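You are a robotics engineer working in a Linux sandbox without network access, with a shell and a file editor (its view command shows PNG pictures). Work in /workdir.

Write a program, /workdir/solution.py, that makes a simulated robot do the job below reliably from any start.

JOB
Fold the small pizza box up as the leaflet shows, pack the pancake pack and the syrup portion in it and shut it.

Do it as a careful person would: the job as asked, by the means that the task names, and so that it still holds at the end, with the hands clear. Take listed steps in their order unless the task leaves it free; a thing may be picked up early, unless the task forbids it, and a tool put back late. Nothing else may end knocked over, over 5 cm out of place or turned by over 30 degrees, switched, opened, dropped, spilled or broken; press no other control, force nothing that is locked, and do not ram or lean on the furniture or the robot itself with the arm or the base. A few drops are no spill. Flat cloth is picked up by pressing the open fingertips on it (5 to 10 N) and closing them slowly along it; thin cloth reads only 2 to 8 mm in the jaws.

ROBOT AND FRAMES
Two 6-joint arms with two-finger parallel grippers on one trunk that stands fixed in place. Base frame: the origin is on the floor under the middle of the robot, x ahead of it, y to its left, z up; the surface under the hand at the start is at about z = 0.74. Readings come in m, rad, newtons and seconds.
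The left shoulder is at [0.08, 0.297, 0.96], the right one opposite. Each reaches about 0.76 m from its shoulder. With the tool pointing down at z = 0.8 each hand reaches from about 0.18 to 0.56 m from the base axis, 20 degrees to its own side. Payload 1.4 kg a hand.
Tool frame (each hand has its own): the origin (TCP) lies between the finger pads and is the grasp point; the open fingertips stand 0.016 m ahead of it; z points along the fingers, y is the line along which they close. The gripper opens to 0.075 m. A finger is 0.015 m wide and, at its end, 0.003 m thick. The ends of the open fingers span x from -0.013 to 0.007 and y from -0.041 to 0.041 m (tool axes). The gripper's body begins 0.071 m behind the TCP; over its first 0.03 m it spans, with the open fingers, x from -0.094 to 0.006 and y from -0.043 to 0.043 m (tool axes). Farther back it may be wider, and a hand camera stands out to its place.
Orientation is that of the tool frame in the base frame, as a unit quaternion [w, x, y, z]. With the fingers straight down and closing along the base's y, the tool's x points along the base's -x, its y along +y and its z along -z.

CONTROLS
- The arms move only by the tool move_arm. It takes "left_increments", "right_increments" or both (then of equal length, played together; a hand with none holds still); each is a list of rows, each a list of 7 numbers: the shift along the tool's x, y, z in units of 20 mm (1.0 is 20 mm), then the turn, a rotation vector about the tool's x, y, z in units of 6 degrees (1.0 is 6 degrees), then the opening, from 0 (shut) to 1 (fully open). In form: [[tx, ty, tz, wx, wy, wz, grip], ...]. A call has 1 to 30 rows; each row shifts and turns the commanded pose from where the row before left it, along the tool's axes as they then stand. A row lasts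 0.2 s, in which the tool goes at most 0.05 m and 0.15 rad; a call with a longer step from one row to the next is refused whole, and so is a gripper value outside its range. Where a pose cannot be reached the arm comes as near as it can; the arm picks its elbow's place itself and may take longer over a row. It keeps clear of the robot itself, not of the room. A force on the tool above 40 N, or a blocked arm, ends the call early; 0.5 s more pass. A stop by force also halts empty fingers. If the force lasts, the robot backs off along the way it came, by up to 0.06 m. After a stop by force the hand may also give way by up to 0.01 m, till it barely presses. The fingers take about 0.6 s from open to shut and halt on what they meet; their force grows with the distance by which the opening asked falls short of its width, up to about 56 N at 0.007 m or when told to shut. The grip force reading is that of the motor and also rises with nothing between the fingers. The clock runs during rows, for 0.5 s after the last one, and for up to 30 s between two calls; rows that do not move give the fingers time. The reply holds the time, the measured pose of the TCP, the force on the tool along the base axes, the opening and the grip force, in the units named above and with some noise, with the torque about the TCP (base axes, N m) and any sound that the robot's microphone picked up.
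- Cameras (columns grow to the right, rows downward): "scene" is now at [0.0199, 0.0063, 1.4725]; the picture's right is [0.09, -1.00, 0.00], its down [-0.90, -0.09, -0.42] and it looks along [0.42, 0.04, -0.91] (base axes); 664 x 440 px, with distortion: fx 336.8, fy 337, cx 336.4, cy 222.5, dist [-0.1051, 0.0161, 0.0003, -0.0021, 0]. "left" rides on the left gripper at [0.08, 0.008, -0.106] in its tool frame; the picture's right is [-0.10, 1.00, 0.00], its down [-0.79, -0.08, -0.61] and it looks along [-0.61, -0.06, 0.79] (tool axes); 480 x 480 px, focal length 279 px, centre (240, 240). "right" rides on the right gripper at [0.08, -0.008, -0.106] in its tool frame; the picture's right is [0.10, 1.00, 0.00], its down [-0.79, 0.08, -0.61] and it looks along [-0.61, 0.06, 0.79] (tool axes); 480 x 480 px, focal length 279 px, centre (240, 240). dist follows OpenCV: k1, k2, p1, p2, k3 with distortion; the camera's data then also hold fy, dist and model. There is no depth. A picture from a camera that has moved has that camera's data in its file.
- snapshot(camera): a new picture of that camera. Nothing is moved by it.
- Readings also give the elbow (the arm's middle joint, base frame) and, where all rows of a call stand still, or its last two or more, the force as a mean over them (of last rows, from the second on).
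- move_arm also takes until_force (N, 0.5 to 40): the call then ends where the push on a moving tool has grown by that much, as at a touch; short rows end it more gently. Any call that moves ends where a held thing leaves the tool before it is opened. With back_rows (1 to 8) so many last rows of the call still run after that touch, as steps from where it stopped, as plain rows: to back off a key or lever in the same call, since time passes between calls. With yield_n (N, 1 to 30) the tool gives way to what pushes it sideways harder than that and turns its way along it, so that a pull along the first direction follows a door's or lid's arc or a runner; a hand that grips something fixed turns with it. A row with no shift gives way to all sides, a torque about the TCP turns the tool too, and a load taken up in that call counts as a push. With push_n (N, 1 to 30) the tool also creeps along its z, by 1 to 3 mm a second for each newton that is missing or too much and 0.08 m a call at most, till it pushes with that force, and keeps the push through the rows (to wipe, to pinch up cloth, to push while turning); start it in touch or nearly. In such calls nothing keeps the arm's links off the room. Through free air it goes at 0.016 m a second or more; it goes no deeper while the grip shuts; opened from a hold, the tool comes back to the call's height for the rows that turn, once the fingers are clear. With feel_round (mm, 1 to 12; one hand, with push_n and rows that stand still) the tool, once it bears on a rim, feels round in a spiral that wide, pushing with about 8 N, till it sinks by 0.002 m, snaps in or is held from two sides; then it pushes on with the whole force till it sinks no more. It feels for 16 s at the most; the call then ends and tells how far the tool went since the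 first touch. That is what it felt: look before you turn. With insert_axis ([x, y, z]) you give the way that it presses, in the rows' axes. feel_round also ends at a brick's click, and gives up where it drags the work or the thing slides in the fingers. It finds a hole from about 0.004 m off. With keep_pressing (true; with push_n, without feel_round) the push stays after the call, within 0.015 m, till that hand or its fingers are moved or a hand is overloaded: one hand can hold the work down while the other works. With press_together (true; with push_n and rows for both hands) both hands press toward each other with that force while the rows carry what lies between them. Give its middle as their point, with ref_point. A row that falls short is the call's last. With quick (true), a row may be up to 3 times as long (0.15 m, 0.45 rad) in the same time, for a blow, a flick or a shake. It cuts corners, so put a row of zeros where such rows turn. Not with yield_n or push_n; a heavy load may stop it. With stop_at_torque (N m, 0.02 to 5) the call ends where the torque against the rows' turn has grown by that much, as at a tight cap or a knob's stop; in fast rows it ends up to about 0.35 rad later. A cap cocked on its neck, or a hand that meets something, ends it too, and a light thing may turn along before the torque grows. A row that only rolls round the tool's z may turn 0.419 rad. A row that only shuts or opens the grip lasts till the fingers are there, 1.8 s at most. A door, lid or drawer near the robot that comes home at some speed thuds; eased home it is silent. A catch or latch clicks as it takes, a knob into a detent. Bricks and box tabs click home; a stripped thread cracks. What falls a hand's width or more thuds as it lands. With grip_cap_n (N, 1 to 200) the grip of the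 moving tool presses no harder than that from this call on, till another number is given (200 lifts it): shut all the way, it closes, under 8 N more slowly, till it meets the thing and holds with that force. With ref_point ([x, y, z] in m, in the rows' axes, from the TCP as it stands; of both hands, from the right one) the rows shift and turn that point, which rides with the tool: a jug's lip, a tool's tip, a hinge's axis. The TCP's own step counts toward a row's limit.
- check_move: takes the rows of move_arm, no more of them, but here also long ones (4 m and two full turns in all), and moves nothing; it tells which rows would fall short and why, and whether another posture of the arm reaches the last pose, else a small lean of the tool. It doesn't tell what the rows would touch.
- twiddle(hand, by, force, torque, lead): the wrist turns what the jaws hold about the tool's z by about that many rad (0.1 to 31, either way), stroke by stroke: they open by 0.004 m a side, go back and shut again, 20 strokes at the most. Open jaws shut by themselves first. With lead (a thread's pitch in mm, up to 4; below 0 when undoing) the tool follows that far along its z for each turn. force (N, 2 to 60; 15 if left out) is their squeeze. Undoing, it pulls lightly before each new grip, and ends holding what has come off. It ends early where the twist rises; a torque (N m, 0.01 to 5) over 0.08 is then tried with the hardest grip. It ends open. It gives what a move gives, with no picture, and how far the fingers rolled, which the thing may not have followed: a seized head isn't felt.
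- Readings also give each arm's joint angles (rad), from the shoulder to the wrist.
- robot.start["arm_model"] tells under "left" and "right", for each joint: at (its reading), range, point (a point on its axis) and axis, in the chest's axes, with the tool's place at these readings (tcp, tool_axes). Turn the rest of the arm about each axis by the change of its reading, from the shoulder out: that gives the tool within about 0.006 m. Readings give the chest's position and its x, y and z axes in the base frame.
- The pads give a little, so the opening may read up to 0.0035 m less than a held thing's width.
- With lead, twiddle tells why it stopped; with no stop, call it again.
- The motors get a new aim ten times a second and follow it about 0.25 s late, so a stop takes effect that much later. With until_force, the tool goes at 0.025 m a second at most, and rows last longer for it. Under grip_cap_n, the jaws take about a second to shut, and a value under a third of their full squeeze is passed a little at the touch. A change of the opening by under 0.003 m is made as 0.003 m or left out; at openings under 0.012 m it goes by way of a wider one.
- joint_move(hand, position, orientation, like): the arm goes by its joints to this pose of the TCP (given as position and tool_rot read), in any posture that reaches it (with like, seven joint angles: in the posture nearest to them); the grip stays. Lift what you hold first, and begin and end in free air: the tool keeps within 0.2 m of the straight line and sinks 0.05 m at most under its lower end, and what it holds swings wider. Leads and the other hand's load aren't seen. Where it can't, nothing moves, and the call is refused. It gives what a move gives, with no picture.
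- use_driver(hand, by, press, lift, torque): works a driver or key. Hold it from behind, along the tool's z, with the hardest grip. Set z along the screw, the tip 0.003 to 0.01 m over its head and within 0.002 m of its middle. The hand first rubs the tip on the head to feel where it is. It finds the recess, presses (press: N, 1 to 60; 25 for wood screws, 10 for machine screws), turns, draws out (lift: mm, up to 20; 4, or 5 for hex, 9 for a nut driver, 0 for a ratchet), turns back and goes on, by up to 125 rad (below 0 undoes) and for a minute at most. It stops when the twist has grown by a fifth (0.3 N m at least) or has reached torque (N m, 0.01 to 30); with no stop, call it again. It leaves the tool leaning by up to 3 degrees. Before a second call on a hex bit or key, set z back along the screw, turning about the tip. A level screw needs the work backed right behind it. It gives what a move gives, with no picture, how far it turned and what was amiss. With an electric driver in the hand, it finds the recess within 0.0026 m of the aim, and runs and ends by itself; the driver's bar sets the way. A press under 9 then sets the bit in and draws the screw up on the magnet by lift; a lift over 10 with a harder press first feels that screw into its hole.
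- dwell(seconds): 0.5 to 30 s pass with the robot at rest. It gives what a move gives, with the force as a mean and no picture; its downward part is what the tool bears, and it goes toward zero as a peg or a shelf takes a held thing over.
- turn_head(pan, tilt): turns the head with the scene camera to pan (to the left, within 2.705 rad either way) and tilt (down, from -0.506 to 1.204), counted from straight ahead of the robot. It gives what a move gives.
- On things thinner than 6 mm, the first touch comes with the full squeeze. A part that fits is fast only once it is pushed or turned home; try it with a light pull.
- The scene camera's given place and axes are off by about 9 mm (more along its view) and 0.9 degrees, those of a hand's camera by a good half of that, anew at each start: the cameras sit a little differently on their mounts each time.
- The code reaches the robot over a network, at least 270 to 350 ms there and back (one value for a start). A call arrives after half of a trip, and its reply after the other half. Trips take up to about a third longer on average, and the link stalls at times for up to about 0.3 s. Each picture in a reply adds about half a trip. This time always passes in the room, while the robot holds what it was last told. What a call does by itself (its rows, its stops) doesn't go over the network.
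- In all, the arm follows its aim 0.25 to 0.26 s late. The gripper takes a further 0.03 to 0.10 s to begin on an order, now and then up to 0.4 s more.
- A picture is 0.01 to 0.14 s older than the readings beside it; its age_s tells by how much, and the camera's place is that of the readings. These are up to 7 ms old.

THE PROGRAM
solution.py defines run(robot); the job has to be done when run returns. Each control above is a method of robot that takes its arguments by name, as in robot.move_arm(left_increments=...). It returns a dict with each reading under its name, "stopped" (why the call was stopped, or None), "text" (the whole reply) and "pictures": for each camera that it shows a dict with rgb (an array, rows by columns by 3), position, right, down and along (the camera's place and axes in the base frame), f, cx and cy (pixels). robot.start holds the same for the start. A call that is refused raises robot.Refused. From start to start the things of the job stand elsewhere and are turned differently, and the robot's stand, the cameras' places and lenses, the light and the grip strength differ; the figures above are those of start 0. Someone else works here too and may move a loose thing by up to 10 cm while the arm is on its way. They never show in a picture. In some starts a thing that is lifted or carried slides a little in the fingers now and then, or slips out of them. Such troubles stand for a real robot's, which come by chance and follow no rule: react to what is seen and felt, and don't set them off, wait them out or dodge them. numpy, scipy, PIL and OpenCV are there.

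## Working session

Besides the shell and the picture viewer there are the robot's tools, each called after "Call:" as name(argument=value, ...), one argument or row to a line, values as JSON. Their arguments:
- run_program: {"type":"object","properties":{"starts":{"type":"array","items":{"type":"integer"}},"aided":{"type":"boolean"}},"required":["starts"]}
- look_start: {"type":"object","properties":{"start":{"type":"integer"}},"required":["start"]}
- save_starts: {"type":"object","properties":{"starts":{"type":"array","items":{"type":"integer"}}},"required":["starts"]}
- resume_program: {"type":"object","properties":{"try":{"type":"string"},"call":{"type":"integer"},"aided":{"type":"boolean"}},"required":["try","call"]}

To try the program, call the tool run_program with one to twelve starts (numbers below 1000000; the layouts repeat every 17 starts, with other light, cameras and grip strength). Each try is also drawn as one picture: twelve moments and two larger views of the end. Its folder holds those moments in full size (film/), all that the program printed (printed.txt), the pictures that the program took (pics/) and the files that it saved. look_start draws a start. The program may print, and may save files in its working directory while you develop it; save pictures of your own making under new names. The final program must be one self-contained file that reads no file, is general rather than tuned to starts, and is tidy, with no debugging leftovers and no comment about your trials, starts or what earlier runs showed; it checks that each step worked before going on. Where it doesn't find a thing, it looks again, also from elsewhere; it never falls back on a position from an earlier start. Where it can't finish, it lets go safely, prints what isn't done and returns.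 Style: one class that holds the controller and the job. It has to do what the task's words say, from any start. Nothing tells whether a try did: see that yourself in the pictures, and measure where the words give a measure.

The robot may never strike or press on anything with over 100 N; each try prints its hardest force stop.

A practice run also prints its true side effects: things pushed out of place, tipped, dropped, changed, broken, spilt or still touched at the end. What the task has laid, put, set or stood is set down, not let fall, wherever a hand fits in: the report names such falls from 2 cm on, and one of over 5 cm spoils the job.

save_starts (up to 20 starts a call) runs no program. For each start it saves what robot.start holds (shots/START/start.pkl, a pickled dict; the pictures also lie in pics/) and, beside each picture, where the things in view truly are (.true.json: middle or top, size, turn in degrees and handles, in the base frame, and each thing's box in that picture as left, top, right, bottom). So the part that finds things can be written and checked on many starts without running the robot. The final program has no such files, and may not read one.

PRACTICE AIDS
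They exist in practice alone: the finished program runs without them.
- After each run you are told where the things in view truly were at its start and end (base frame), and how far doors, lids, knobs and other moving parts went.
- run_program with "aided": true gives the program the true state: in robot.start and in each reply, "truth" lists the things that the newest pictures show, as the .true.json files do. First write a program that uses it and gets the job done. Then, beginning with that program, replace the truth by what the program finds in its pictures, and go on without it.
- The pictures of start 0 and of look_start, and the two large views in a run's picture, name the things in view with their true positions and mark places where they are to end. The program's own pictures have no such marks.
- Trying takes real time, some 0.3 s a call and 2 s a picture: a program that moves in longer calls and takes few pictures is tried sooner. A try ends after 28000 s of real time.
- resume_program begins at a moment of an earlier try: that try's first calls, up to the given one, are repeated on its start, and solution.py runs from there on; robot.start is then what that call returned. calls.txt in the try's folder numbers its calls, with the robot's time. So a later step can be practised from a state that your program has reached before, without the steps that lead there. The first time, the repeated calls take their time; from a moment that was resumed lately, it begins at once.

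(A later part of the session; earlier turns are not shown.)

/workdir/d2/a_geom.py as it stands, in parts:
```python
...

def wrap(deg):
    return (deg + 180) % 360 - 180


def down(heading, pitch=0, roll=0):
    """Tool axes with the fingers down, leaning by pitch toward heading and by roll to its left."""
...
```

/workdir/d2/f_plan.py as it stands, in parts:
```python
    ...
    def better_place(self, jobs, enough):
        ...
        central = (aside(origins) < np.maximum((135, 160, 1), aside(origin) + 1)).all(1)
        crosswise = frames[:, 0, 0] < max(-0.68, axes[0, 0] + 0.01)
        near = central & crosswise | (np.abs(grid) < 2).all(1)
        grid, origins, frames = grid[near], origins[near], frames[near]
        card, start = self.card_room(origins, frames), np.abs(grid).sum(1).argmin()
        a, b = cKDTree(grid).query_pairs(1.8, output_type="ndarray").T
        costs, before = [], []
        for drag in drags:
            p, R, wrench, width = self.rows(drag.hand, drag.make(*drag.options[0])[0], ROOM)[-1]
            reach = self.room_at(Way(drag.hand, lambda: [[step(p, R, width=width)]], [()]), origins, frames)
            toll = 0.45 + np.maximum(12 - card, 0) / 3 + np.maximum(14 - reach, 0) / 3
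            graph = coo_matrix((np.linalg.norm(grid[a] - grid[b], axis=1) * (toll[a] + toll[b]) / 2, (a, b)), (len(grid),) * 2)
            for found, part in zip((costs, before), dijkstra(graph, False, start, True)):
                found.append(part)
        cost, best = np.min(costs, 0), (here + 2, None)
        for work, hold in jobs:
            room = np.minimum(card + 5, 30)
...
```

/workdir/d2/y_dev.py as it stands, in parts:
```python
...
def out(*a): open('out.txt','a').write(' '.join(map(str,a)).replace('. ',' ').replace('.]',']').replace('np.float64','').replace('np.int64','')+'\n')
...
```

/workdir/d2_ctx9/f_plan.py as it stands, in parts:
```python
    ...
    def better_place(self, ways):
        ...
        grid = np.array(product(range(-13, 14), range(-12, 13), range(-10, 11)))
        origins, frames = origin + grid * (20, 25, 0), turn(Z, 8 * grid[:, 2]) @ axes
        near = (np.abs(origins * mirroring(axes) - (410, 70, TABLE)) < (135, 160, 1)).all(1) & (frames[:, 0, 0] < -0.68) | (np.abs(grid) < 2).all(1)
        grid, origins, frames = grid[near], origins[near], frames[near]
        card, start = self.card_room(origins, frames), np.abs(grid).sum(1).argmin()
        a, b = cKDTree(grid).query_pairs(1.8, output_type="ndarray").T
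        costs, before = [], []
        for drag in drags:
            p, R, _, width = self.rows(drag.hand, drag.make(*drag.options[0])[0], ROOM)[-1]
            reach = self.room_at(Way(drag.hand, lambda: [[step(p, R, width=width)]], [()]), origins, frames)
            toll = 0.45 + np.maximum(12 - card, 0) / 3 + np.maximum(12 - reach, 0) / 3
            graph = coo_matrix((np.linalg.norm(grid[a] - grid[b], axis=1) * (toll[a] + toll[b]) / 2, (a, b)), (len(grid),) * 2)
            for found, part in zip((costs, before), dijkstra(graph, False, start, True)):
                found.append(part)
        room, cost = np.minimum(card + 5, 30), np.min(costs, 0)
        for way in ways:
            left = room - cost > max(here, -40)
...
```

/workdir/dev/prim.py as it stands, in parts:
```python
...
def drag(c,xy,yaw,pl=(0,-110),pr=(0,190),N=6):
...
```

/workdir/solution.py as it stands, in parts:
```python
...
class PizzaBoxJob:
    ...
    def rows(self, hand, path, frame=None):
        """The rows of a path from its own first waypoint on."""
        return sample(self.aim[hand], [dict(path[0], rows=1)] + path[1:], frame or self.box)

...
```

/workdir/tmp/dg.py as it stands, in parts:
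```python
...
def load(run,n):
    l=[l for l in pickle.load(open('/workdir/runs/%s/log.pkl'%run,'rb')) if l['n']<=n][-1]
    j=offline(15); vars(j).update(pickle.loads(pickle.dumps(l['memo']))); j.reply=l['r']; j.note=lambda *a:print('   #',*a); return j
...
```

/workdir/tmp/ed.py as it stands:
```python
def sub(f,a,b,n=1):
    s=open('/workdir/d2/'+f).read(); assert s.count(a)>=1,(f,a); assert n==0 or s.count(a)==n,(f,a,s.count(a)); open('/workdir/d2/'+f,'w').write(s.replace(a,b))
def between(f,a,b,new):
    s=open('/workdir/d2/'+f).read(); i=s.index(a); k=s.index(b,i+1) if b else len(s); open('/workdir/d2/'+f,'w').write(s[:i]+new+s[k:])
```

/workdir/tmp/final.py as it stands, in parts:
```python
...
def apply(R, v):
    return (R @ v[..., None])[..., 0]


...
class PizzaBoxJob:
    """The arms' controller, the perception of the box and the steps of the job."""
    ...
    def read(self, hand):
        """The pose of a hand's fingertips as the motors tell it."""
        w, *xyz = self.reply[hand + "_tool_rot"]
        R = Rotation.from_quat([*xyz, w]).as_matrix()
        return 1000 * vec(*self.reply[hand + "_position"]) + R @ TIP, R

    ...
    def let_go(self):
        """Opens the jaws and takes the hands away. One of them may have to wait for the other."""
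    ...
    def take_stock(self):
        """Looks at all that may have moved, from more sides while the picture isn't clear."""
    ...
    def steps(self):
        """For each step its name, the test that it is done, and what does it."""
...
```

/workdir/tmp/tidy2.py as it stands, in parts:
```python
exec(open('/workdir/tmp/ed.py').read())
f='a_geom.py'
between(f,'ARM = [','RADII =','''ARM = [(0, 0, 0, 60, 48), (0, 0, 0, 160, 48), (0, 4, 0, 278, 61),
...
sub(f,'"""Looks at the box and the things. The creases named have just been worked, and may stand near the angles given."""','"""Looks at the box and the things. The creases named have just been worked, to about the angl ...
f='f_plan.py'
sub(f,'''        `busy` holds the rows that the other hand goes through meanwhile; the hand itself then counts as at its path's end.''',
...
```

```bash
cd /workdir; cat > tmp/eq.py <<'EOF'
import sys,pickle,importlib.util,re,hashlib,numpy as np,traceback
from scipy.spatial.transform import Rotation as Ro
path,run,outp=sys.argv[1:4]
spec=importlib.util.spec_from_file_location('m',path); m=importlib.util.module_from_spec(spec); spec.loader.exec_module(m)
logs=pickle.load(open('/workdir/runs/%s/log.pkl'%run,'rb'))
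marks=[int(l.split()[-1]) for l in open('/workdir/runs/%s/out.txt'%run) if '# ==' in l]
start=pickle.load(open('/workdir/shots/15/start.pkl','rb'))
class Fake:
    class Refused(Exception): pass
    def __init__(s,n,r):
        s.start=start; s.calls=[]; s.r=dict(r); s.r['stopped']=None; s.r.pop('heard',0)
        s.pics={c:[l['pic'] for l in logs if l.get('cam')==c and l['n']>n] or [l['pic'] for l in logs if l.get('cam')==c][-1:] for c in('scene','left','right')}
    def snapshot(s,camera):
        s.calls.append(camera); p=s.pics[camera]; return dict(pictures={camera:p.pop(0) if len(p)>1 else p[0]})
    def turn_head(s,**a): s.calls.append(a); return dict(s.r)
    def joint_move(s,**a): s.calls.append(a); return dict(s.r)
    def move_arm(s,**a):
        s.calls.append(a)
        for h in('left','right'):
            for row in a.get(h+'_increments',[]):
                w,*x=s.r[h+'_tool_rot']; R=Ro.from_quat([*x,w]); s.r[h+'_position']=(s.r[h+'_position']+R.apply(np.array(row[:3])*.02)).tolist()
                *x,w=(R*Ro.from_rotvec(np.radians(np.array(row[3:6])*6))).as_quat(); s.r[h+'_tool_rot']=[w,*x]
                s.r[h+'_grip_width']=max(row[6]*.075,{5:s.grip,13:.062}.get(a['grip_cap_n'],.002))
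        return dict(s.r)
res=[]
for k,n in enumerate(marks):
    ls=[l for l in logs if l['n']<=n]; l=ls[-1] if ls else logs[0]
    f=Fake(n,l['r']); j=m.PizzaBoxJob(f); f.grip=.05
    vars(j).update({a:b for a,b in pickle.loads(pickle.dumps(l['memo'])).items() if a in vars(j)}); j.reply=dict(f.r)
    what,done,act,*args=j.steps()[k]; end='ok'
    try: act(*args)
    except (m.Mishap,m.Unfinished) as e:
        end=repr(e)
    except Exception: end=traceback.format_exc()
    if k in(3,9):
        try: j.let_go(); j.take_stock()
        except m.Unfinished: pass
    res.append((what,end,f.calls,j.angle,j.box)); print(what,len(f.calls),end,flush=True)
pickle.dump(res,open(outp,'wb'))
EOF
export OMP_NUM_THREADS=1; (timeout 560 python3 tmp/eq.py tmp/final_old.py 139_start62 tmp/eq_a.pkl > tmp/eq_a.txt 2>&1 &  timeout 560 python3 tmp/eq.py tmp/final.py 139_start62 tmp/eq_b.pkl > tmp/eq_b.txt 2>&1; wait); cat tmp/eq_a.txt; echo; cat tmp/eq_b.txt
```

```text
finding the things 43 ok
folding the first side up 31 ok
folding the second side up 39 ok
folding the front ears in 45 ok
folding the back ears in 46 ok
locking the front wall 72 ok
keeping the back ears in 8 Mishap('the box is not as expected')
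raising the back wall 47 ok
folding the first wing 15 ok
folding the second wing 23 ok
folding the flap 15 ok
packing the pancake pack 19 ok
packing the syrup portion 14 ok
shutting the lid 22 Mishap('the lid has caught')

finding the things 43 ok
folding the first side up 31 ok
folding the second side up 39 ok
folding the front ears in 45 ok
folding the back ears in 46 ok
locking the front wall 72 ok
keeping the back ears in 8 Mishap('the box is not as expected')
raising the back wall 47 ok
folding the first wing 15 ok
folding the second wing 23 ok
folding the flap 15 ok
packing the pancake pack 19 ok
packing the syrup portion 14 ok
shutting the lid 22 Mishap('the lid has caught')
```

```bash
cd /workdir; python3 - <<'EOF'
import pickle,numpy as np
A,B=[pickle.load(open('tmp/eq_%s.pkl'%x,'rb')) for x in 'ab']
for a,b in zip(A,B):
    d=0
    for c,e in zip(a[2],b[2]):
        if isinstance(c,str): assert c==e
        else:
            assert c.keys()==e.keys()
            for k in c:
                if not isinstance(c[k],str): d=max(d,np.abs(np.array(c[k])-np.array(e[k])).max())
    print(a[0],d,max(abs(a[3][k]-b[3][k]) for k in a[3]))
EOF
python3 - <<'EOF'
# unused / undefined names in the final file
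import ast,builtins,collections,symtable
src=open('/workdir/tmp/final.py').read(); t=ast.parse(src)
loads=collections.Counter(n.id for n in ast.walk(t) if isinstance(n,ast.Name) and isinstance(n.ctx,ast.Load))
attrs=collections.Counter(n.attr for n in ast.walk(t) if isinstance(n,ast.Attribute) and isinstance(n.ctx,ast.Load))
st=symtable.symtable(src,'f','exec'); top={s.get_name() for s in st.get_symbols() if s.is_assigned() or s.is_imported() or s.is_namespace()}
print('unused top',[n for n in top if not loads[n]])
cls=[n for n in t.body if isinstance(n,ast.ClassDef)][-1]
print('unused methods',[f.name for f in cls.body if isinstance(f,ast.FunctionDef) and not attrs[f.name]])
stored={n.attr for n in ast.walk(cls) if isinstance(n,ast.Attribute) and isinstance(n.ctx,ast.Store)}
print('unused attrs',[a for a in stored if not attrs[a]])
meth={f.name for f in cls.body if isinstance(f,ast.FunctionDef)}
print('undefined attrs',{n.attr for n in ast.walk(cls) if isinstance(n,ast.Attribute) and isinstance(n.value,ast.Name) and n.value.id=='self'}-stored-meth)
def walk(s):
    for c in s.get_children():
        for y in c.get_symbols():
            if y.is_global() and y.get_name() not in top and not hasattr(builtins,y.get_name()): print('undefined',c.get_name(),y.get_name())
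        walk(c)
walk(st)
for f in ast.walk(t):
    if isinstance(f,ast.FunctionDef):
        ld={n.id for n in ast.walk(f) if isinstance(n,ast.Name) and isinstance(n.ctx,ast.Load)}
        un={n.id for n in ast.walk(f) if isinstance(n,ast.Name) and isinstance(n.ctx,ast.Store)}|{a.arg for a in f.args.args}
        un-=ld|{'_','self'}
        if un: print('unused in',f.name,un)
EOF
grep -n -i -E "trial|start [0-9]|run [0-9]|earlier|debug|todo|truth" tmp/final.py
```

```text
finding the things 0 0.0
folding the first side up 0 0.0
folding the second side up 0 0.0
folding the front ears in 0 0.0
folding the back ears in 0 0.0
locking the front wall 0 0
keeping the back ears in 0 0.0
raising the back wall 0 0.0
folding the first wing 0 0.0
folding the second wing 0 0.0
folding the flap 0 0.0
packing the pancake pack 0 0.0
packing the syrup portion 0 0.0
shutting the lid 0 0.0
unused top ['_', 'run', 'wrap']
unused methods ['__init__']
unused attrs []
undefined attrs set()
unused in better_place {'wrench'}
```

```bash
cd /workdir; python3 - <<'EOF'
exec(open('/workdir/tmp/ed.py').read())
sub('a_geom.py','''def wrap(deg):
    return (deg + 180) % 360 - 180


''','')
sub('f_plan.py','p, R, wrench, width = self.rows(drag.hand,','p, R, _, width = self.rows(drag.hand,')
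EOF
grep -n "wrap(" d2/*.py; python3 d2/zfinal.py; cp solution.py final_v1.py; sed -n 1,60p solution.py; tail -75 solution.py
```

```text
2225 lines
"""Folds a small pizza box as its leaflet shows, packs a pancake pack and a syrup portion in it and shuts it.

The box is a model of hinged panels, fitted to the cameras' pictures before and after each manoeuvre. The arms are first
calibrated on the flat blank. Their joints are soft, so a force is set by commanding them beyond the pose. Where a hand
lacks room for a manoeuvre, the box is slid over the table first.

Lengths are in mm, forces in N, and angles in degrees unless named rad. A crease stands at 0 in the flat blank and at
about 90 in the shut box. It has the name of the panel that hangs on it:
    RS, LS          the right and the left side
    RF, LF, RB, LB  their front and back ears
    FW, WT, IW      the front wall, its top and the inner wall
    BW, LID         the back wall and the lid
    RW, LW, FL      the lid's wings and its flap
"""
import collections
import contextlib
import itertools
import re

import cv2
import numpy as np
from scipy.optimize import least_squares
from scipy.sparse import coo_matrix
from scipy.sparse.csgraph import dijkstra
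from scipy.spatial import cKDTree
from scipy.spatial.transform import Rotation

X, Y, Z = np.eye(3)
TABLE = 740.0


def vec(*v):
    return np.array(v, float)


def unit(v):
    return v / (np.linalg.norm(v, axis=-1, keepdims=True) + 1e-12)


def expm(rad):
    return Rotation.from_rotvec(np.reshape(rad, (-1, 3))).as_matrix().reshape(*np.shape(rad), 3)


def logm(R):
    return Rotation.from_matrix(R).as_rotvec()


def turn(axis, deg):
    return expm(np.multiply.outer(np.radians(deg), axis))


def down(heading, pitch=0, roll=0):
    """Tool axes with the fingers down, leaning by pitch toward heading and by roll to its left."""
    return turn(Z, heading) @ turn(Y, -pitch) @ turn(X, roll) @ np.diag([-1.0, 1, -1])


def apply(R, v):
    return (R @ v[..., None])[..., 0]


        """Looks at all that may have moved, from more sides while the picture isn't clear."""
        targets = [self.box[0] + self.box[1] @ vec(0, y, 40) for y in (30, -40, 100)]
        for hand, way in [(None, None), *product(HANDS, VIEWPOINTS[:2])]:
            with contextlib.suppress(Mishap):
                if not hand or self.visit(hand, targets, way):
                    self.review(0.62 if hand else 0.75)
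                    return
        raise Unfinished("the box is not to be seen")

    def attempt(self, what, done, act, *arguments):
        """Does a step till it is seen to be done."""
        for _ in range(5):
            if done():
                return
            try:
                act(*arguments)
            except Mishap as mishap:
                print(f"While {what}: {mishap}.")
                self.let_go()
                if self.calibrated:
                    self.take_stock()
        if not done():
            raise Unfinished(what + " failed again and again")

    def prepare(self):
        """Finds all things, and calibrates the arms on the blank, provided that it has lain still meanwhile."""
        views = [self.survey()]
        origin = self.box[0]
        for name in SIZES:
            self.find(name, views)
        views += self.tour("left") + self.tour("right")
        self.survey()
        if np.linalg.norm(self.box[0] - origin) < 5:
            self.calibrate(views)
            self.calibrated = True
            self.see()

    def past(self, limit, *names):
        return lambda: min(self.angle[name] for name in names) > limit

    def back_stands(self):
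        return self.slope(("BW", "LID")) > 32 and self.angle["BW"] > 28

    def steps(self):
        """For each step its name, the test that it is done, and what does it."""
        return [("finding the things", lambda: self.calibrated, self.prepare),
                ("folding the first side up", lambda: max(self.angle["RS"], self.angle["LS"]) > 60, self.fold_side),
                ("folding the second side up", self.past(60, "RS", "LS"), self.fold_side),
                ("folding the front ears in", self.past(62, "RF", "LF"), self.fold_ears, ["RF", "LF"]),
                ("folding the back ears in", self.past(62, "RB", "LB"), self.fold_ears, ["RB", "LB"]),
                ("locking the front wall", lambda: self.locked, self.lock_front),
                ("keeping the back ears in", self.past(50, "RB", "LB"), self.fold_ears, ["RB", "LB"]),
                ("raising the back wall", self.back_stands, self.raise_back),
                ("folding the first wing", self.past(55, "RW"), lambda: self.work_lid(self.wing("RW"), RW=72)),
                ("folding the second wing", self.past(55, "LW"), lambda: self.work_lid(self.wing("LW"), LW=72)),
                ("folding the flap", self.past(45, "FL"), lambda: self.work_lid(self.flap(), FL=60)),
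                *[("packing the " + name, lambda name=name: name in self.packed, self.pack, name) for name in SIZES],
                ("shutting the lid", lambda: self.shut, self.close)]

    def run(self):
        steps = self.steps()
        try:
            self.let_go()
            while steps:
                self.attempt(*steps[0])
                del steps[0]
            print("The box is folded, packed and shut.")
        except (Unfinished, self.robot.Refused) as trouble:
            print(f"Stopped: {trouble}. Not done: {', '.join(what for what, *_ in steps)}.")
        finally:
            self.let_go()


def run(robot):
    PizzaBoxJob(robot).run()
```

Call:
run_program(
  starts=[102,103,105,107,108,110,113,114,115,116,117,118],
  aided=false,
)

```text
start 102: the program ran to its end; ended at 1148 s after 454 calls; force stops 0; side effects: none; picture: runs/140_start102/film.png
truly, at the start (base frame, m): small pizza box middle [0.381, 0.148, 0.741], turned -154.0 degrees; pancake pack middle [0.305, 0.461, 0.751], turned -123.0 degrees; small pizza box inside top [0.382, 0.147, 0.743], turned -154.0 degrees; syrup portion middle [0.256, -0.355, 0.749], turned -49.0 degrees; small pizza box front wall middle [0.332, 0.249, 0.741], turned to -0.0 degrees (shut 90.0, open 0.0); small pizza box wall top middle [0.319, 0.275, 0.741], turned to -0.0 degrees (shut 90.0, open 0.0); small pizza box inner wall middle [0.307, 0.301, 0.741], turned to -0.0 degrees (shut 90.0, open 0.0); small pizza box left front ear middle [0.428, 0.296, 0.741], turned to -0.0 degrees (shut 90.0, open 0.0); small pizza box right front ear middle [0.236, 0.203, 0.741], turned to -0.0 degrees (shut 90.0, open 0.0); small pizza box left side middle [0.478, 0.195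, 0.741], turned to -0.0 degrees (shut 90.0, open 0.0); small pizza box right side middle [0.285, 0.102, 0.741], turned to -0.0 degrees (shut 90.0, open 0.0); small pizza box back wall middle [0.43, 0.047, 0.741], turned to -0.0 degrees (shut 90.0, open 0.0); small pizza box left back ear middle [0.526, 0.094, 0.741], turned to 0.0 degrees (shut 90.0, open 0.0); small pizza box right back ear middle [0.334, 0.001, 0.741], turned to 0.0 degrees (shut 90.0, open 0.0); leaflet middle [0.674, 0.199, 0.873], turned -80.0 degrees; small pizza box lid flap middle [0.521, -0.141, 0.741], turned to 0.0 degrees (shut 90.0, open 0.0)
truly, at the end (base frame, m): small pizza box inside top [0.337, 0.132, 0.743], turned 172.0 degrees; small pizza box wall top middle [0.349, 0.217, 0.793], turned to 78.4 degrees (shut 90.0, open 0.0); small pizza box front wall middle [0.35, 0.22, 0.767], turned to 89.6 degrees (shut 90.0, open 0.0); small pizza box lid flap middle [0.348, 0.209, 0.773], turned to 88.9 degrees (shut 90.0, open 0.0); small pizza box inner wall middle [0.349, 0.213, 0.769], turned to 101.0 degrees (shut 90.0, open 0.0); small pizza box right lid wing middle [0.26, 0.143, 0.773], turned to 87.8 degrees (shut 90.0, open 0.0); small pizza box right side middle [0.256, 0.146, 0.767], turned to 89.1 degrees (shut 90.0, open 0.0); small pizza box lid middle [0.336, 0.128, 0.793], turned to 90.6 degrees (shut 90.0, open 0.0); small pizza box left lid wing middle [0.413, 0.12, 0.773], turned to 87.8 degrees (shut 90.0, open 0.0); small pizza box left side middle [0.418, 0.122, 0.767], turned to 89.1 degrees (shut 90.0, open 0.0); small pizza box back wall middle [0.324, 0.048, 0.767], turned to 89.0 degrees (shut 90.0, open 0.0)
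truly, parts that move: small pizza box front wall turns from 90 (shut) to 0 (open) degrees: -0 at the start, -0.3 to 90.5 on the way, 89.6 at the end; small pizza box wall top turns from 90 (shut) to 0 (open) degrees: -0 at the start, -0.2 to 80.8 on the way, 78.4 at the end; small pizza box inner wall turns from 90 (shut) to 0 (open) degrees: -0 at the start, -0 to 110 on the way, 101 at the end; small pizza box left front ear turns from 90 (shut) to 0 (open) degrees: -0 at the start, -3.5 to 113 on the way, 89.6 at the end; small pizza box right front ear turns from 90 (shut) to 0 (open) degrees: -0 at the start, -2.7 to 113.9 on the way, 89.6 at the end; small pizza box left side turns from 90 (shut) to 0 (open) degrees: -0 at the start, -0 to 137.9 on the way, 89.1 at the end; small pizza box right side turns from 90 (shut) to 0 (open) degrees: -0 at the start, -0 to 137.2 on the way, 89.1 at the end; small pizza box back wall turns from 90 (shut) to 0 (open) degrees: -0 at the start, -0.7 to 90.5 on the way, 89 at the end
The box is folded, packed and shut.

start 103: the program ran to its end; ended at 1243 s after 490 calls; force stops 1, the hardest at 40 N; side effects: none; picture: runs/140_start103/film.png
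truly, at the start (base frame, m): small pizza box middle [0.297, -0.009, 0.741], turned -164.0 degrees; pancake pack middle [0.425, 0.231, 0.751], turned 146.0 degrees; small pizza box inside top [0.297, -0.011, 0.743], turned -164.0 degrees; syrup portion middle [0.314, -0.401, 0.749], turned -133.0 degrees; small pizza box right back ear middle [0.225, -0.146, 0.741], turned to 0.0 degrees (shut 90.0, open 0.0); small pizza box back wall middle [0.328, -0.117, 0.741], turned to -0.0 degrees (shut 90.0, open 0.0); small pizza box right lid wing middle [0.266, -0.25, 0.741], turned to 0.0 degrees (shut 90.0, open 0.0); small pizza box lid middle [0.358, -0.22, 0.741], turned to 0.0 degrees (shut 90.0, open 0.0); small pizza box right side middle [0.194, -0.039, 0.741], turned to 0.0 degrees (shut 90.0, open 0.0); small pizza box left back ear middle [0.431, -0.087, 0.741], turned to 0.0 degrees (shut 90.0, open 0.0); small pizza box left lid wing middle [0.452, -0.196, 0.741], turned to 0.0 degrees (shut 90.0, open 0.0); small pizza box lid flap middle [0.386, -0.318, 0.741], turned to 0.0 degrees (shut 90.0, open 0.0); small pizza box left side middle [0.4, 0.021, 0.741], turned to -0.0 degrees (shut 90.0, open 0.0); small pizza box inner wall middle [0.249, 0.154, 0.741], turned to 0.0 degrees (shut 90.0, open 0.0); small pizza box front wall middle [0.265, 0.099, 0.741], turned to -0.0 degrees (shut 90.0, open 0.0); small pizza box wall top middle [0.257, 0.126, 0.741], turned to -0.0 degrees (shut 90.0, open 0.0)
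truly, at the end (base frame, m): small pizza box inside top [0.38, 0.088, 0.743], turned 154.0 degrees; small pizza box wall top middle [0.417, 0.165, 0.793], turned to 84.3 degrees (shut 90.0, open 0.0); small pizza box front wall middle [0.418, 0.168, 0.767], turned to 89.5 degrees (shut 90.0, open 0.0); small pizza box right side middle [0.307, 0.125, 0.767], turned to 89.2 degrees (shut 90.0, open 0.0); small pizza box right lid wing middle [0.309, 0.12, 0.773], turned to 87.8 degrees (shut 90.0, open 0.0); small pizza box lid flap middle [0.413, 0.158, 0.772], turned to 86.9 degrees (shut 90.0, open 0.0); small pizza box inner wall middle [0.415, 0.162, 0.768], turned to 96.1 degrees (shut 90.0, open 0.0); small pizza box lid middle [0.378, 0.084, 0.793], turned to 91.7 degrees (shut 90.0, open 0.0)
truly, parts that move: small pizza box right back ear turns from 90 (shut) to 0 (open) degrees: 0 at the start, -3.3 to 140.5 on the way, 89.2 at the end; small pizza box back wall turns from 90 (shut) to 0 (open) degrees: -0 at the start, -1.2 to 90.5 on the way, 88.3 at the end; small pizza box right lid wing turns from 90 (shut) to 0 (open) degrees: 0 at the start, 0 to 121.2 on the way, 87.8 at the end; small pizza box lid turns from 90 (shut) to 0 (open) degrees: 0 at the start, -1.7 to 91.7 on the way, 91.7 at the end; small pizza box right side turns from 90 (shut) to 0 (open) degrees: 0 at the start, 0 to 137.8 on the way, 89.2 at the end; small pizza box left back ear turns from 90 (shut) to 0 (open) degrees: 0 at the start, -3.6 to 148.4 on the way, 89.5 at the end; small pizza box left lid wing turns from 90 (shut) to 0 (open) degrees: 0 at the start, -0.4 to 122.3 on the way, 87.8 at the end; small pizza box lid flap turns from 90 (shut) to 0 (open) degrees: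 0 at the start, -25.3 to 111.9 on the way, 86.9 at the end
While folding the second side up: a hand was stopped.
The box is folded, packed and shut.

start 105: the program ran to its end; ended at 1283 s after 507 calls; force stops 0; side effects: none; picture: runs/140_start105/film.png
truly, at the start (base frame, m): small pizza box middle [0.497, 0.045, 0.741], turned -149.0 degrees; pancake pack middle [0.475, 0.456, 0.751], turned 162.0 degrees; small pizza box inside top [0.498, 0.043, 0.743], turned -149.0 degrees; syrup portion middle [0.409, -0.278, 0.749], turned 78.0 degrees; small pizza box right side middle [0.405, -0.011, 0.741], turned to -0.0 degrees (shut 90.0, open 0.0); small pizza box right back ear middle [0.463, -0.106, 0.741], turned to 0.0 degrees (shut 90.0, open 0.0); small pizza box right front ear middle [0.347, 0.085, 0.741], turned to -0.0 degrees (shut 90.0, open 0.0); small pizza box right lid wing middle [0.529, -0.196, 0.741], turned to 0.0 degrees (shut 90.0, open 0.0); small pizza box back wall middle [0.555, -0.052, 0.741], turned to -0.0 degrees (shut 90.0, open 0.0); small pizza box front wall middle [0.439, 0.141, 0.741], turned to -0.0 degrees (shut 90.0, open 0.0); small pizza box wall top middle [0.424, 0.165, 0.741], turned to -0.0 degrees (shut 90.0, open 0.0); small pizza box lid middle [0.61, -0.143, 0.741], turned to 0.0 degrees (shut 90.0, open 0.0); small pizza box inner wall middle [0.409, 0.19, 0.741], turned to -0.0 degrees (shut 90.0, open 0.0); small pizza box left side middle [0.588, 0.1, 0.741], turned to -0.0 degrees (shut 90.0, open 0.0); small pizza box left back ear middle [0.646, 0.004, 0.741], turned to 0.0 degrees (shut 90.0, open 0.0); small pizza box left front ear middle [0.53, 0.196, 0.741], turned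 to -0.0 degrees (shut 90.0, open 0.0)
truly, at the end (base frame, m): small pizza box middle [0.427, 0.115, 0.741], turned 163.0 degrees; small pizza box right front ear middle [0.402, 0.21, 0.767], turned to 89.6 degrees (shut 90.0, open 0.0); small pizza box wall top middle [0.452, 0.195, 0.793], turned to 85.7 degrees (shut 90.0, open 0.0); small pizza box front wall middle [0.453, 0.198, 0.767], turned to 89.5 degrees (shut 90.0, open 0.0); small pizza box right side middle [0.349, 0.139, 0.767], turned to 89.3 degrees (shut 90.0, open 0.0); small pizza box inner wall middle [0.451, 0.192, 0.768], turned to 94.7 degrees (shut 90.0, open 0.0); small pizza box lid flap middle [0.45, 0.187, 0.77], turned to 85.7 degrees (shut 90.0, open 0.0); small pizza box right lid wing middle [0.352, 0.135, 0.772], turned to 87.9 degrees (shut 90.0, open 0.0); small pizza box lid middle [0.425, 0.108, 0.792], turned to 92.7 degrees (shut 90.0, open 0.0)
truly, parts that move: small pizza box right side turns from 90 (shut) to 0 (open) degrees: -0 at the start, -0 to 137.9 on the way, 89.3 at the end; small pizza box right back ear turns from 90 (shut) to 0 (open) degrees: 0 at the start, -3.4 to 142.6 on the way, 89.2 at the end; small pizza box right front ear turns from 90 (shut) to 0 (open) degrees: -0 at the start, -3.4 to 95.7 on the way, 89.6 at the end; small pizza box right lid wing turns from 90 (shut) to 0 (open) degrees: 0 at the start, 0 to 116.5 on the way, 87.9 at the end; small pizza box back wall turns from 90 (shut) to 0 (open) degrees: -0 at the start, -1.2 to 90.5 on the way, 87.8 at the end; small pizza box front wall turns from 90 (shut) to 0 (open) degrees: -0 at the start, -0.4 to 90.5 on the way, 89.5 at the end; small pizza box wall top turns from 90 (shut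) to 0 (open) degrees: -0 at the start, -0.2 to 87.4 on the way, 85.7 at the end; small pizza box lid turns from 90 (shut) to 0 (open) degrees: 0 at the start, -1.8 to 92.7 on the way, 92.7 at the end
While packing the syrup portion: the syrup portion is not in the jaws.
The box is folded, packed and shut.

start 107: the program ran to its end; ended at 1164 s after 465 calls; force stops 0; side effects: none; picture: runs/140_start107/film.png
truly, at the start (base frame, m): small pizza box middle [0.366, 0.021, 0.741], turned 175.0 degrees; pancake pack middle [0.358, 0.383, 0.751], turned 145.0 degrees; small pizza box inside top [0.366, 0.019, 0.743], turned 175.0 degrees; syrup portion middle [0.565, -0.322, 0.749], turned 81.0 degrees; small pizza box inner wall middle [0.381, 0.19, 0.741], turned to -0.0 degrees (shut 90.0, open 0.0); small pizza box wall top middle [0.379, 0.161, 0.741], turned to -0.0 degrees (shut 90.0, open 0.0); small pizza box front wall middle [0.376, 0.133, 0.741], turned to -0.0 degrees (shut 90.0, open 0.0); small pizza box right front ear middle [0.27, 0.142, 0.741], turned to -0.0 degrees (shut 90.0, open 0.0); small pizza box left front ear middle [0.483, 0.124, 0.741], turned to -0.0 degrees (shut 90.0, open 0.0); small pizza box right side middle [0.26, 0.03, 0.741], turned to -0.0 degrees (shut 90.0, open 0.0); small pizza box lid flap middle [0.338, -0.3, 0.741], turned to 0.0 degrees (shut 90.0, open 0.0); small pizza box left side middle [0.473, 0.011, 0.741], turned to -0.0 degrees (shut 90.0, open 0.0); small pizza box back wall middle [0.356, -0.091, 0.741], turned to -0.0 degrees (shut 90.0, open 0.0); small pizza box right back ear middle [0.25, -0.081, 0.741], turned to 0.0 degrees (shut 90.0, open 0.0); small pizza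 box right lid wing middle [0.25, -0.192, 0.741], turned to 0.0 degrees (shut 90.0, open 0.0); small pizza box lid middle [0.347, -0.198, 0.741], turned to 0.0 degrees (shut 90.0, open 0.0)
truly, at the end (base frame, m): small pizza box middle [0.347, 0.133, 0.741], turned 169.0 degrees; small pizza box wall top middle [0.363, 0.215, 0.793], turned to 82.9 degrees (shut 90.0, open 0.0); small pizza box front wall middle [0.364, 0.218, 0.767], turned to 89.6 degrees (shut 90.0, open 0.0); small pizza box inner wall middle [0.362, 0.211, 0.768], turned to 97.5 degrees (shut 90.0, open 0.0); small pizza box lid flap middle [0.361, 0.207, 0.772], turned to 86.3 degrees (shut 90.0, open 0.0); small pizza box right side middle [0.266, 0.149, 0.767], turned to 89.2 degrees (shut 90.0, open 0.0); small pizza box right lid wing middle [0.27, 0.144, 0.773], turned to 87.8 degrees (shut 90.0, open 0.0); small pizza box lid middle [0.345, 0.126, 0.793], turned to 92.1 degrees (shut 90.0, open 0.0); small pizza box left side middle [0.427, 0.117, 0.767], turned to 89.2 degrees (shut 90.0, open 0.0); small pizza box back wall middle [0.33, 0.047, 0.767], turned to 87.8 degrees (shut 90.0, open 0.0)
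truly, parts that move: small pizza box inner wall turns from 90 (shut) to 0 (open) degrees: -0 at the start, -0 to 108.8 on the way, 97.5 at the end; small pizza box wall top turns from 90 (shut) to 0 (open) degrees: -0 at the start, -0.2 to 84.7 on the way, 82.9 at the end; small pizza box front wall turns from 90 (shut) to 0 (open) degrees: -0 at the start, -0.2 to 90.5 on the way, 89.6 at the end; small pizza box right front ear turns from 90 (shut) to 0 (open) degrees: -0 at the start, -3.6 to 113.7 on the way, 89.6 at the end; small pizza box left front ear turns from 90 (shut) to 0 (open) degrees: -0 at the start, -3.9 to 113.3 on the way, 89.6 at the end; small pizza box right side turns from 90 (shut) to 0 (open) degrees: -0 at the start, -0 to 138 on the way, 89.2 at the end; small pizza box lid flap turns from 90 (shut) to 0 (open) degrees: 0 at the start, -25.8 to 110.2 on the way, 86.3 at the end; small pizza box left side turns from 90 (shut) to 0 (open) degrees: -0 at the start, -0 to 138.2 on the way, 89.2 at the end
The box is folded, packed and shut.

start 108: the program ran to its end; ended at 1142 s after 457 calls; force stops 0; side effects: none; picture: runs/140_start108/film.png
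truly, at the start (base frame, m): small pizza box middle [0.505, 0.11, 0.741], turned 149.0 degrees; pancake pack middle [0.412, 0.475, 0.751], turned -28.0 degrees; small pizza box inside top [0.504, 0.108, 0.743], turned 149.0 degrees; syrup portion middle [0.363, -0.302, 0.749], turned 160.0 degrees; small pizza box right lid wing middle [0.307, -0.031, 0.741], turned to 0.0 degrees (shut 90.0, open 0.0); small pizza box lid middle [0.392, -0.078, 0.741], turned to 0.0 degrees (shut 90.0, open 0.0); small pizza box lid flap middle [0.339, -0.166, 0.741], turned to 0.0 degrees (shut 90.0, open 0.0); small pizza box left lid wing middle [0.473, -0.131, 0.741], turned to 0.0 degrees (shut 90.0, open 0.0); small pizza box back wall middle [0.447, 0.013, 0.741], turned to -0.0 degrees (shut 90.0, open 0.0); small pizza box right back ear middle [0.356, 0.069, 0.741], turned to 0.0 degrees (shut 90.0, open 0.0); small pizza box left back ear middle [0.539, -0.041, 0.741], turned to 0.0 degrees (shut 90.0, open 0.0); small pizza box right side middle [0.413, 0.165, 0.741], turned to -0.0 degrees (shut 90.0, open 0.0); small pizza box left side middle [0.597, 0.054, 0.741], turned to -0.0 degrees (shut 90.0, open 0.0); small pizza box right front ear middle [0.471, 0.261, 0.741], turned to -0.0 degrees (shut 90.0, open 0.0); small pizza box front wall middle [0.563, 0.206, 0.741], turned to -0.0 degrees (shut 90.0, open 0.0)
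truly, at the end (base frame, m): small pizza box inside top [0.437, 0.077, 0.743], turned 161.0 degrees; small pizza box wall top middle [0.465, 0.158, 0.793], turned to 86.4 degrees (shut 90.0, open 0.0); small pizza box front wall middle [0.466, 0.161, 0.767], turned to 89.5 degrees (shut 90.0, open 0.0); small pizza box inner wall middle [0.464, 0.155, 0.768], turned to 94.1 degrees (shut 90.0, open 0.0); small pizza box lid flap middle [0.462, 0.15, 0.772], turned to 86.6 degrees (shut 90.0, open 0.0); small pizza box right side middle [0.361, 0.105, 0.767], turned to 89.2 degrees (shut 90.0, open 0.0); small pizza box right lid wing middle [0.363, 0.1, 0.773], turned to 87.8 degrees (shut 90.0, open 0.0); small pizza box lid middle [0.436, 0.072, 0.792], turned to 91.9 degrees (shut 90.0, open 0.0)
truly, parts that move: small pizza box right lid wing turns from 90 (shut) to 0 (open) degrees: 0 at the start, 0 to 112.5 on the way, 87.8 at the end; small pizza box lid turns from 90 (shut) to 0 (open) degrees: 0 at the start, -1.9 to 91.9 on the way, 91.9 at the end; small pizza box lid flap turns from 90 (shut) to 0 (open) degrees: 0 at the start, -8.8 to 113.8 on the way, 86.6 at the end; small pizza box left lid wing turns from 90 (shut) to 0 (open) degrees: 0 at the start, -0.1 to 113 on the way, 87.8 at the end; small pizza box back wall turns from 90 (shut) to 0 (open) degrees: -0 at the start, -1.3 to 90.5 on the way, 88.1 at the end; small pizza box right back ear turns from 90 (shut) to 0 (open) degrees: 0 at the start, -3.4 to 147.6 on the way, 89.3 at the end; small pizza box left back ear turns from 90 (shut) to 0 (open) degrees: 0 at the start, -3.6 to 140.7 on the way, 89.6 at the end; small pizza box right side turns from 90 (shut) to 0 (open) degrees: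 -0 at the start, -0 to 137.8 on the way, 89.2 at the end
The box is folded, packed and shut.

start 110: the program ran to its end; ended at 1076 s after 412 calls; force stops 0; side effects: none; picture: runs/140_start110/film.png
truly, at the start (base frame, m): small pizza box middle [0.444, 0.025, 0.741], turned 173.0 degrees; pancake pack middle [0.466, 0.273, 0.751], turned 180.0 degrees; small pizza box inside top [0.444, 0.024, 0.743], turned 173.0 degrees; syrup portion middle [0.527, -0.366, 0.749], turned -149.0 degrees; small pizza box right lid wing middle [0.32, -0.183, 0.741], turned to 0.0 degrees (shut 90.0, open 0.0); small pizza box lid middle [0.417, -0.192, 0.741], turned to 0.0 degrees (shut 90.0, open 0.0); small pizza box right back ear middle [0.324, -0.072, 0.741], turned to 0.0 degrees (shut 90.0, open 0.0); small pizza box back wall middle [0.43, -0.086, 0.741], turned to -0.0 degrees (shut 90.0, open 0.0); small pizza box lid flap middle [0.404, -0.294, 0.741], turned to 0.0 degrees (shut 90.0, open 0.0); small pizza box left lid wing middle [0.512, -0.208, 0.741], turned to 0.0 degrees (shut 90.0, open 0.0); small pizza box left back ear middle [0.536, -0.099, 0.741], turned to 0.0 degrees (shut 90.0, open 0.0); small pizza box right side middle [0.338, 0.039, 0.741], turned to -0.0 degrees (shut 90.0, open 0.0); small pizza box left side middle [0.551, 0.012, 0.741], turned to -0.0 degrees (shut 90.0, open 0.0); small pizza box right front ear middle [0.352, 0.15, 0.741], turned to -0.0 degrees (shut 90.0, open 0.0); small pizza box front wall middle [0.458, 0.137, 0.741], turned to -0.0 degrees (shut 90.0, open 0.0); small pizza box inner wall middle [0.466, 0.194, 0.741], turned to -0.0 degrees (shut 90.0, open 0.0)
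truly, at the end (base frame, m): small pizza box middle [0.435, 0.064, 0.741], turned 157.0 degrees; small pizza box wall top middle [0.468, 0.141, 0.793], turned to 86.2 degrees (shut 90.0, open 0.0); small pizza box right side middle [0.36, 0.096, 0.767], turned to 89.2 degrees (shut 90.0, open 0.0); small pizza box right lid wing middle [0.362, 0.091, 0.773], turned to 87.8 degrees (shut 90.0, open 0.0); small pizza box front wall middle [0.469, 0.144, 0.767], turned to 89.5 degrees (shut 90.0, open 0.0); small pizza box inner wall middle [0.466, 0.138, 0.768], turned to 94.3 degrees (shut 90.0, open 0.0); small pizza box lid flap middle [0.465, 0.134, 0.772], turned to 86.3 degrees (shut 90.0, open 0.0); small pizza box lid middle [0.433, 0.058, 0.793], turned to 92.1 degrees (shut 90.0, open 0.0)
truly, parts that move: small pizza box right lid wing turns from 90 (shut) to 0 (open) degrees: 0 at the start, 0 to 120.7 on the way, 87.8 at the end; small pizza box lid turns from 90 (shut) to 0 (open) degrees: 0 at the start, -2.2 to 92.1 on the way, 92.1 at the end; small pizza box right back ear turns from 90 (shut) to 0 (open) degrees: 0 at the start, -3.4 to 148.2 on the way, 89.2 at the end; small pizza box back wall turns from 90 (shut) to 0 (open) degrees: -0 at the start, -1.2 to 90.5 on the way, 87.8 at the end; small pizza box lid flap turns from 90 (shut) to 0 (open) degrees: 0 at the start, -26 to 113.8 on the way, 86.3 at the end; small pizza box left lid wing turns from 90 (shut) to 0 (open) degrees: 0 at the start, -0.4 to 122.1 on the way, 86.7 at the end; small pizza box left back ear turns from 90 (shut) to 0 (open) degrees: 0 at the start, -3.5 to 140.3 on the way, 89.4 at the end; small pizza box right side turns from 90 (shut) to 0 (open) degrees: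 -0 at the start, -0 to 137.9 on the way, 89.2 at the end
The box is folded, packed and shut.

start 113: the program ran to its end; ended at 1177 s after 448 calls; force stops 0; side effects: none; picture: runs/140_start113/film.png
truly, at the start (base frame, m): small pizza box middle [0.362, -0.01, 0.741], turned 14.0 degrees; pancake pack middle [0.491, 0.346, 0.751], turned 150.0 degrees; small pizza box inside top [0.361, -0.008, 0.743], turned 14.0 degrees; syrup portion middle [0.427, -0.378, 0.749], turned 17.0 degrees; small pizza box back wall middle [0.334, 0.099, 0.741], turned to -0.0 degrees (shut 90.0, open 0.0); small pizza box lid middle [0.307, 0.202, 0.741], turned to 0.0 degrees (shut 90.0, open 0.0); small pizza box left back ear middle [0.23, 0.072, 0.741], turned to 0.0 degrees (shut 90.0, open 0.0); small pizza box left lid wing middle [0.213, 0.182, 0.741], turned to 0.0 degrees (shut 90.0, open 0.0); small pizza box right back ear middle [0.438, 0.125, 0.741], turned to 0.0 degrees (shut 90.0, open 0.0); small pizza box right lid wing middle [0.4, 0.23, 0.741], turned to 0.0 degrees (shut 90.0, open 0.0); small pizza box left front ear middle [0.286, -0.145, 0.741], turned to -0.0 degrees (shut 90.0, open 0.0); small pizza box left side middle [0.258, -0.037, 0.741], turned to -0.0 degrees (shut 90.0, open 0.0); small pizza box lid flap middle [0.282, 0.302, 0.741], turned to 0.0 degrees (shut 90.0, open 0.0); small pizza box right side middle [0.465, 0.017, 0.741], turned to -0.0 degrees (shut 90.0, open 0.0); small pizza box front wall middle [0.39, -0.119, 0.741], turned to -0.0 degrees (shut 90.0, open 0.0); small pizza box wall top middle [0.397, -0.147, 0.741], turned to -0.0 degrees (shut 90.0, open 0.0)
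truly, at the end (base frame, m): small pizza box middle [0.399, -0.127, 0.741], turned 12.0 degrees; small pizza box left front ear middle [0.364, -0.219, 0.767], turned to 89.6 degrees (shut 90.0, open 0.0); small pizza box wall top middle [0.416, -0.209, 0.793], turned to 81.1 degrees (shut 90.0, open 0.0); small pizza box front wall middle [0.416, -0.212, 0.767], turned to 89.6 degrees (shut 90.0, open 0.0); small pizza box inner wall middle [0.415, -0.206, 0.768], turned to 99.3 degrees (shut 90.0, open 0.0); small pizza box lid flap middle [0.414, -0.201, 0.772], turned to 86.1 degrees (shut 90.0, open 0.0); small pizza box left side middle [0.319, -0.144, 0.767], turned to 89.2 degrees (shut 90.0, open 0.0); small pizza box left lid wing middle [0.322, -0.139, 0.773], turned to 87.8 degrees (shut 90.0, open 0.0); small pizza box lid middle [0.397, -0.12, 0.793], turned to 92.3 degrees (shut 90.0, open 0.0); small pizza box right side middle [0.479, -0.11, 0.767], turned to 89.2 degrees (shut 90.0, open 0.0); small pizza box back wall middle [0.381, -0.041, 0.767], turned to 87.6 degrees (shut 90.0, open 0.0)
truly, parts that move: small pizza box back wall turns from 90 (shut) to 0 (open) degrees: -0 at the start, -0.6 to 90.5 on the way, 87.6 at the end; small pizza box lid turns from 90 (shut) to 0 (open) degrees: 0 at the start, -2.9 to 92.3 on the way, 92.3 at the end; small pizza box left back ear turns from 90 (shut) to 0 (open) degrees: 0 at the start, -2.8 to 142.5 on the way, 89.3 at the end; small pizza box left lid wing turns from 90 (shut) to 0 (open) degrees: 0 at the start, 0 to 120.5 on the way, 87.8 at the end; small pizza box right back ear turns from 90 (shut) to 0 (open) degrees: 0 at the start, -3.5 to 146.5 on the way, 89.6 at the end; small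 pizza box right lid wing turns from 90 (shut) to 0 (open) degrees: 0 at the start, 0 to 121.9 on the way, 87.8 at the end; small pizza box left front ear turns from 90 (shut) to 0 (open) degrees: -0 at the start, -2.8 to 114 on the way, 89.6 at the end; small pizza box left side turns from 90 (shut) to 0 (open) degrees: -0 at the start, -0 to 137.3 on the way, 89.2 at the end
While packing the syrup portion: the way is blocked.
The box is folded, packed and shut.

start 114: the program ran to its end; ended at 1414 s after 542 calls; force stops 0; side effects: none; picture: runs/140_start114/film.png
truly, at the start (base frame, m): small pizza box middle [0.409, 0.041, 0.741], turned -165.0 degrees; pancake pack middle [0.467, 0.325, 0.751], turned -112.0 degrees; small pizza box inside top [0.409, 0.039, 0.743], turned -165.0 degrees; syrup portion middle [0.289, -0.322, 0.749], turned -51.0 degrees; small pizza box right back ear middle [0.334, -0.095, 0.741], turned to 0.0 degrees (shut 90.0, open 0.0); small pizza box right side middle [0.305, 0.013, 0.741], turned to -0.0 degrees (shut 90.0, open 0.0); small pizza box right lid wing middle [0.373, -0.2, 0.741], turned to 0.0 degrees (shut 90.0, open 0.0); small pizza box back wall middle [0.438, -0.068, 0.741], turned to -0.0 degrees (shut 90.0, open 0.0); small pizza box right front ear middle [0.276, 0.121, 0.741], turned to -0.0 degrees (shut 90.0, open 0.0); small pizza box lid middle [0.466, -0.171, 0.741], turned to 0.0 degrees (shut 90.0, open 0.0); small pizza box inner wall middle [0.364, 0.204, 0.741], turned to -0.0 degrees (shut 90.0, open 0.0); small pizza box front wall middle [0.379, 0.149, 0.741], turned to -0.0 degrees (shut 90.0, open 0.0); small pizza box wall top middle [0.372, 0.177, 0.741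], turned to -0.0 degrees (shut 90.0, open 0.0); small pizza box left back ear middle [0.541, -0.04, 0.741], turned to 0.0 degrees (shut 90.0, open 0.0); small pizza box left side middle [0.512, 0.068, 0.741], turned to -0.0 degrees (shut 90.0, open 0.0); small pizza box lid flap middle [0.492, -0.27, 0.741], turned to 0.0 degrees (shut 90.0, open 0.0)
truly, at the end (base frame, m): small pizza box wall top middle [0.381, 0.205, 0.793], turned to 83.7 degrees (shut 90.0, open 0.0); small pizza box front wall middle [0.381, 0.209, 0.767], turned to 89.5 degrees (shut 90.0, open 0.0); small pizza box inner wall middle [0.38, 0.202, 0.768], turned to 96.7 degrees (shut 90.0, open 0.0); small pizza box right lid wing middle [0.29, 0.133, 0.773], turned to 87.8 degrees (shut 90.0, open 0.0); small pizza box right side middle [0.287, 0.136, 0.767], turned to 89.2 degrees (shut 90.0, open 0.0); small pizza box lid middle [0.367, 0.117, 0.793], turned to 90.7 degrees (shut 90.0, open 0.0); small pizza box left side middle [0.448, 0.11, 0.767], turned to 89.2 degrees (shut 90.0, open 0.0); small pizza box back wall middle [0.354, 0.037, 0.767], turned to 89.1 degrees (shut 90.0, open 0.0)
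truly, parts that move: small pizza box right back ear turns from 90 (shut) to 0 (open) degrees: 0 at the start, -2.8 to 146.7 on the way, 89.3 at the end; small pizza box right side turns from 90 (shut) to 0 (open) degrees: -0 at the start, -0 to 137.3 on the way, 89.2 at the end; small pizza box right lid wing turns from 90 (shut) to 0 (open) degrees: 0 at the start, 0 to 120.5 on the way, 87.8 at the end; small pizza box back wall turns from 90 (shut) to 0 (open) degrees: -0 at the start, -1.9 to 90.5 on the way, 89.1 at the end; small pizza box right front ear turns from 90 (shut) to 0 (open) degrees: -0 at the start, -2.7 to 114.3 on the way, 89.6 at the end; small pizza box lid turns from 90 (shut) to 0 (open) degrees: 0 at the start, -2.3 to 90.7 on the way, 90.7 at the end; small pizza box inner wall turns from 90 (shut) to 0 (open) degrees: -0 at the start, -0 to 116.8 on the way, 96.7 at the end; small pizza box front wall turns from 90 (shut) to 0 (open) degrees: -0 at the start, -0.2 to 90.5 on the way, 89.5 at the end
The box is folded, packed and shut.

start 115: the program ran to its end; ended at 1186 s after 464 calls; force stops 0; side effects: none; picture: runs/140_start115/film.png
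truly, at the start (base frame, m): small pizza box middle [0.348, 0.101, 0.741], turned 149.0 degrees; pancake pack middle [0.473, 0.426, 0.751], turned -148.0 degrees; small pizza box inside top [0.347, 0.099, 0.743], turned 149.0 degrees; syrup portion middle [0.408, -0.344, 0.749], turned -165.0 degrees; small pizza box lid flap middle [0.181, -0.174, 0.741], turned to 0.0 degrees (shut 90.0, open 0.0); small pizza box right front ear middle [0.315, 0.252, 0.741], turned to -0.0 degrees (shut 90.0, open 0.0); small pizza box left lid wing middle [0.315, -0.14, 0.741], turned to 0.0 degrees (shut 90.0, open 0.0); small pizza box lid middle [0.234, -0.087, 0.741], turned to 0.0 degrees (shut 90.0, open 0.0); small pizza box inner wall middle [0.436, 0.246, 0.741], turned to -0.0 degrees (shut 90.0, open 0.0); small pizza box wall top middle [0.421, 0.221, 0.741], turned to -0.0 degrees (shut 90.0, open 0.0); small pizza box right side middle [0.256, 0.156, 0.741], turned to 0.0 degrees (shut 90.0, open 0.0); small pizza box front wall middle [0.406, 0.197, 0.741], turned to -0.0 degrees (shut 90.0, open 0.0); small pizza box left back ear middle [0.381, -0.05, 0.741], turned to 0.0 degrees (shut 90.0, open 0.0)
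truly, at the end (base frame, m): small pizza box middle [0.376, 0.139, 0.741], turned 167.0 degrees; small pizza box wall top middle [0.395, 0.22, 0.793], turned to 80.2 degrees (shut 90.0, open 0.0); small pizza box front wall middle [0.395, 0.224, 0.767], turned to 89.6 degrees (shut 90.0, open 0.0); small pizza box lid flap middle [0.393, 0.213, 0.772], turned to 86.9 degrees (shut 90.0, open 0.0); small pizza box inner wall middle [0.394, 0.217, 0.768], turned to 100.2 degrees (shut 90.0, open 0.0); small pizza box right lid wing middle [0.3, 0.153, 0.773], turned to 87.8 degrees (shut 90.0, open 0.0); small pizza box right side middle [0.296, 0.157, 0.767], turned to 89.2 degrees (shut 90.0, open 0.0); small pizza box lid middle [0.375, 0.133, 0.793], turned to 91.6 degrees (shut 90.0, open 0.0); small pizza box left side middle [0.456, 0.121, 0.767], turned to 89.2 degrees (shut 90.0, open 0.0); small pizza box back wall middle [0.357, 0.054, 0.767], turned to 88.2 degrees (shut 90.0, open 0.0)
truly, parts that move: small pizza box lid flap turns from 90 (shut) to 0 (open) degrees: 0 at the start, -23.2 to 114.6 on the way, 86.9 at the end; small pizza box right front ear turns from 90 (shut) to 0 (open) degrees: -0 at the start, -2.6 to 114.3 on the way, 89.6 at the end; small pizza box left lid wing turns from 90 (shut) to 0 (open) degrees: 0 at the start, 0 to 113.6 on the way, 86.7 at the end; small pizza box lid turns from 90 (shut) to 0 (open) degrees: 0 at the start, -2.8 to 91.6 on the way, 91.6 at the end; small pizza box inner wall turns from 90 (shut) to 0 (open) degrees: -0 at the start, -0 to 110.8 on the way, 100.2 at the end; small pizza box wall top turns from 90 (shut) to 0 (open) degrees: -0 at the start, -0.2 to 86.3 on the way, 80.2 at the end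; small pizza box right side turns from 90 (shut) to 0 (open) degrees: 0 at the start, 0 to 137.1 on the way, 89.2 at the end; small pizza box front wall turns from 90 (shut) to 0 (open) degrees: -0 at the start, -0.3 to 90.5 on the way, 89.6 at the end
While packing the pancake pack: the pancake pack is not in the jaws.
The box is folded, packed and shut.

start 116: the program ran to its end; ended at 1155 s after 448 calls; force stops 0; side effects: none; picture: runs/140_start116/film.png
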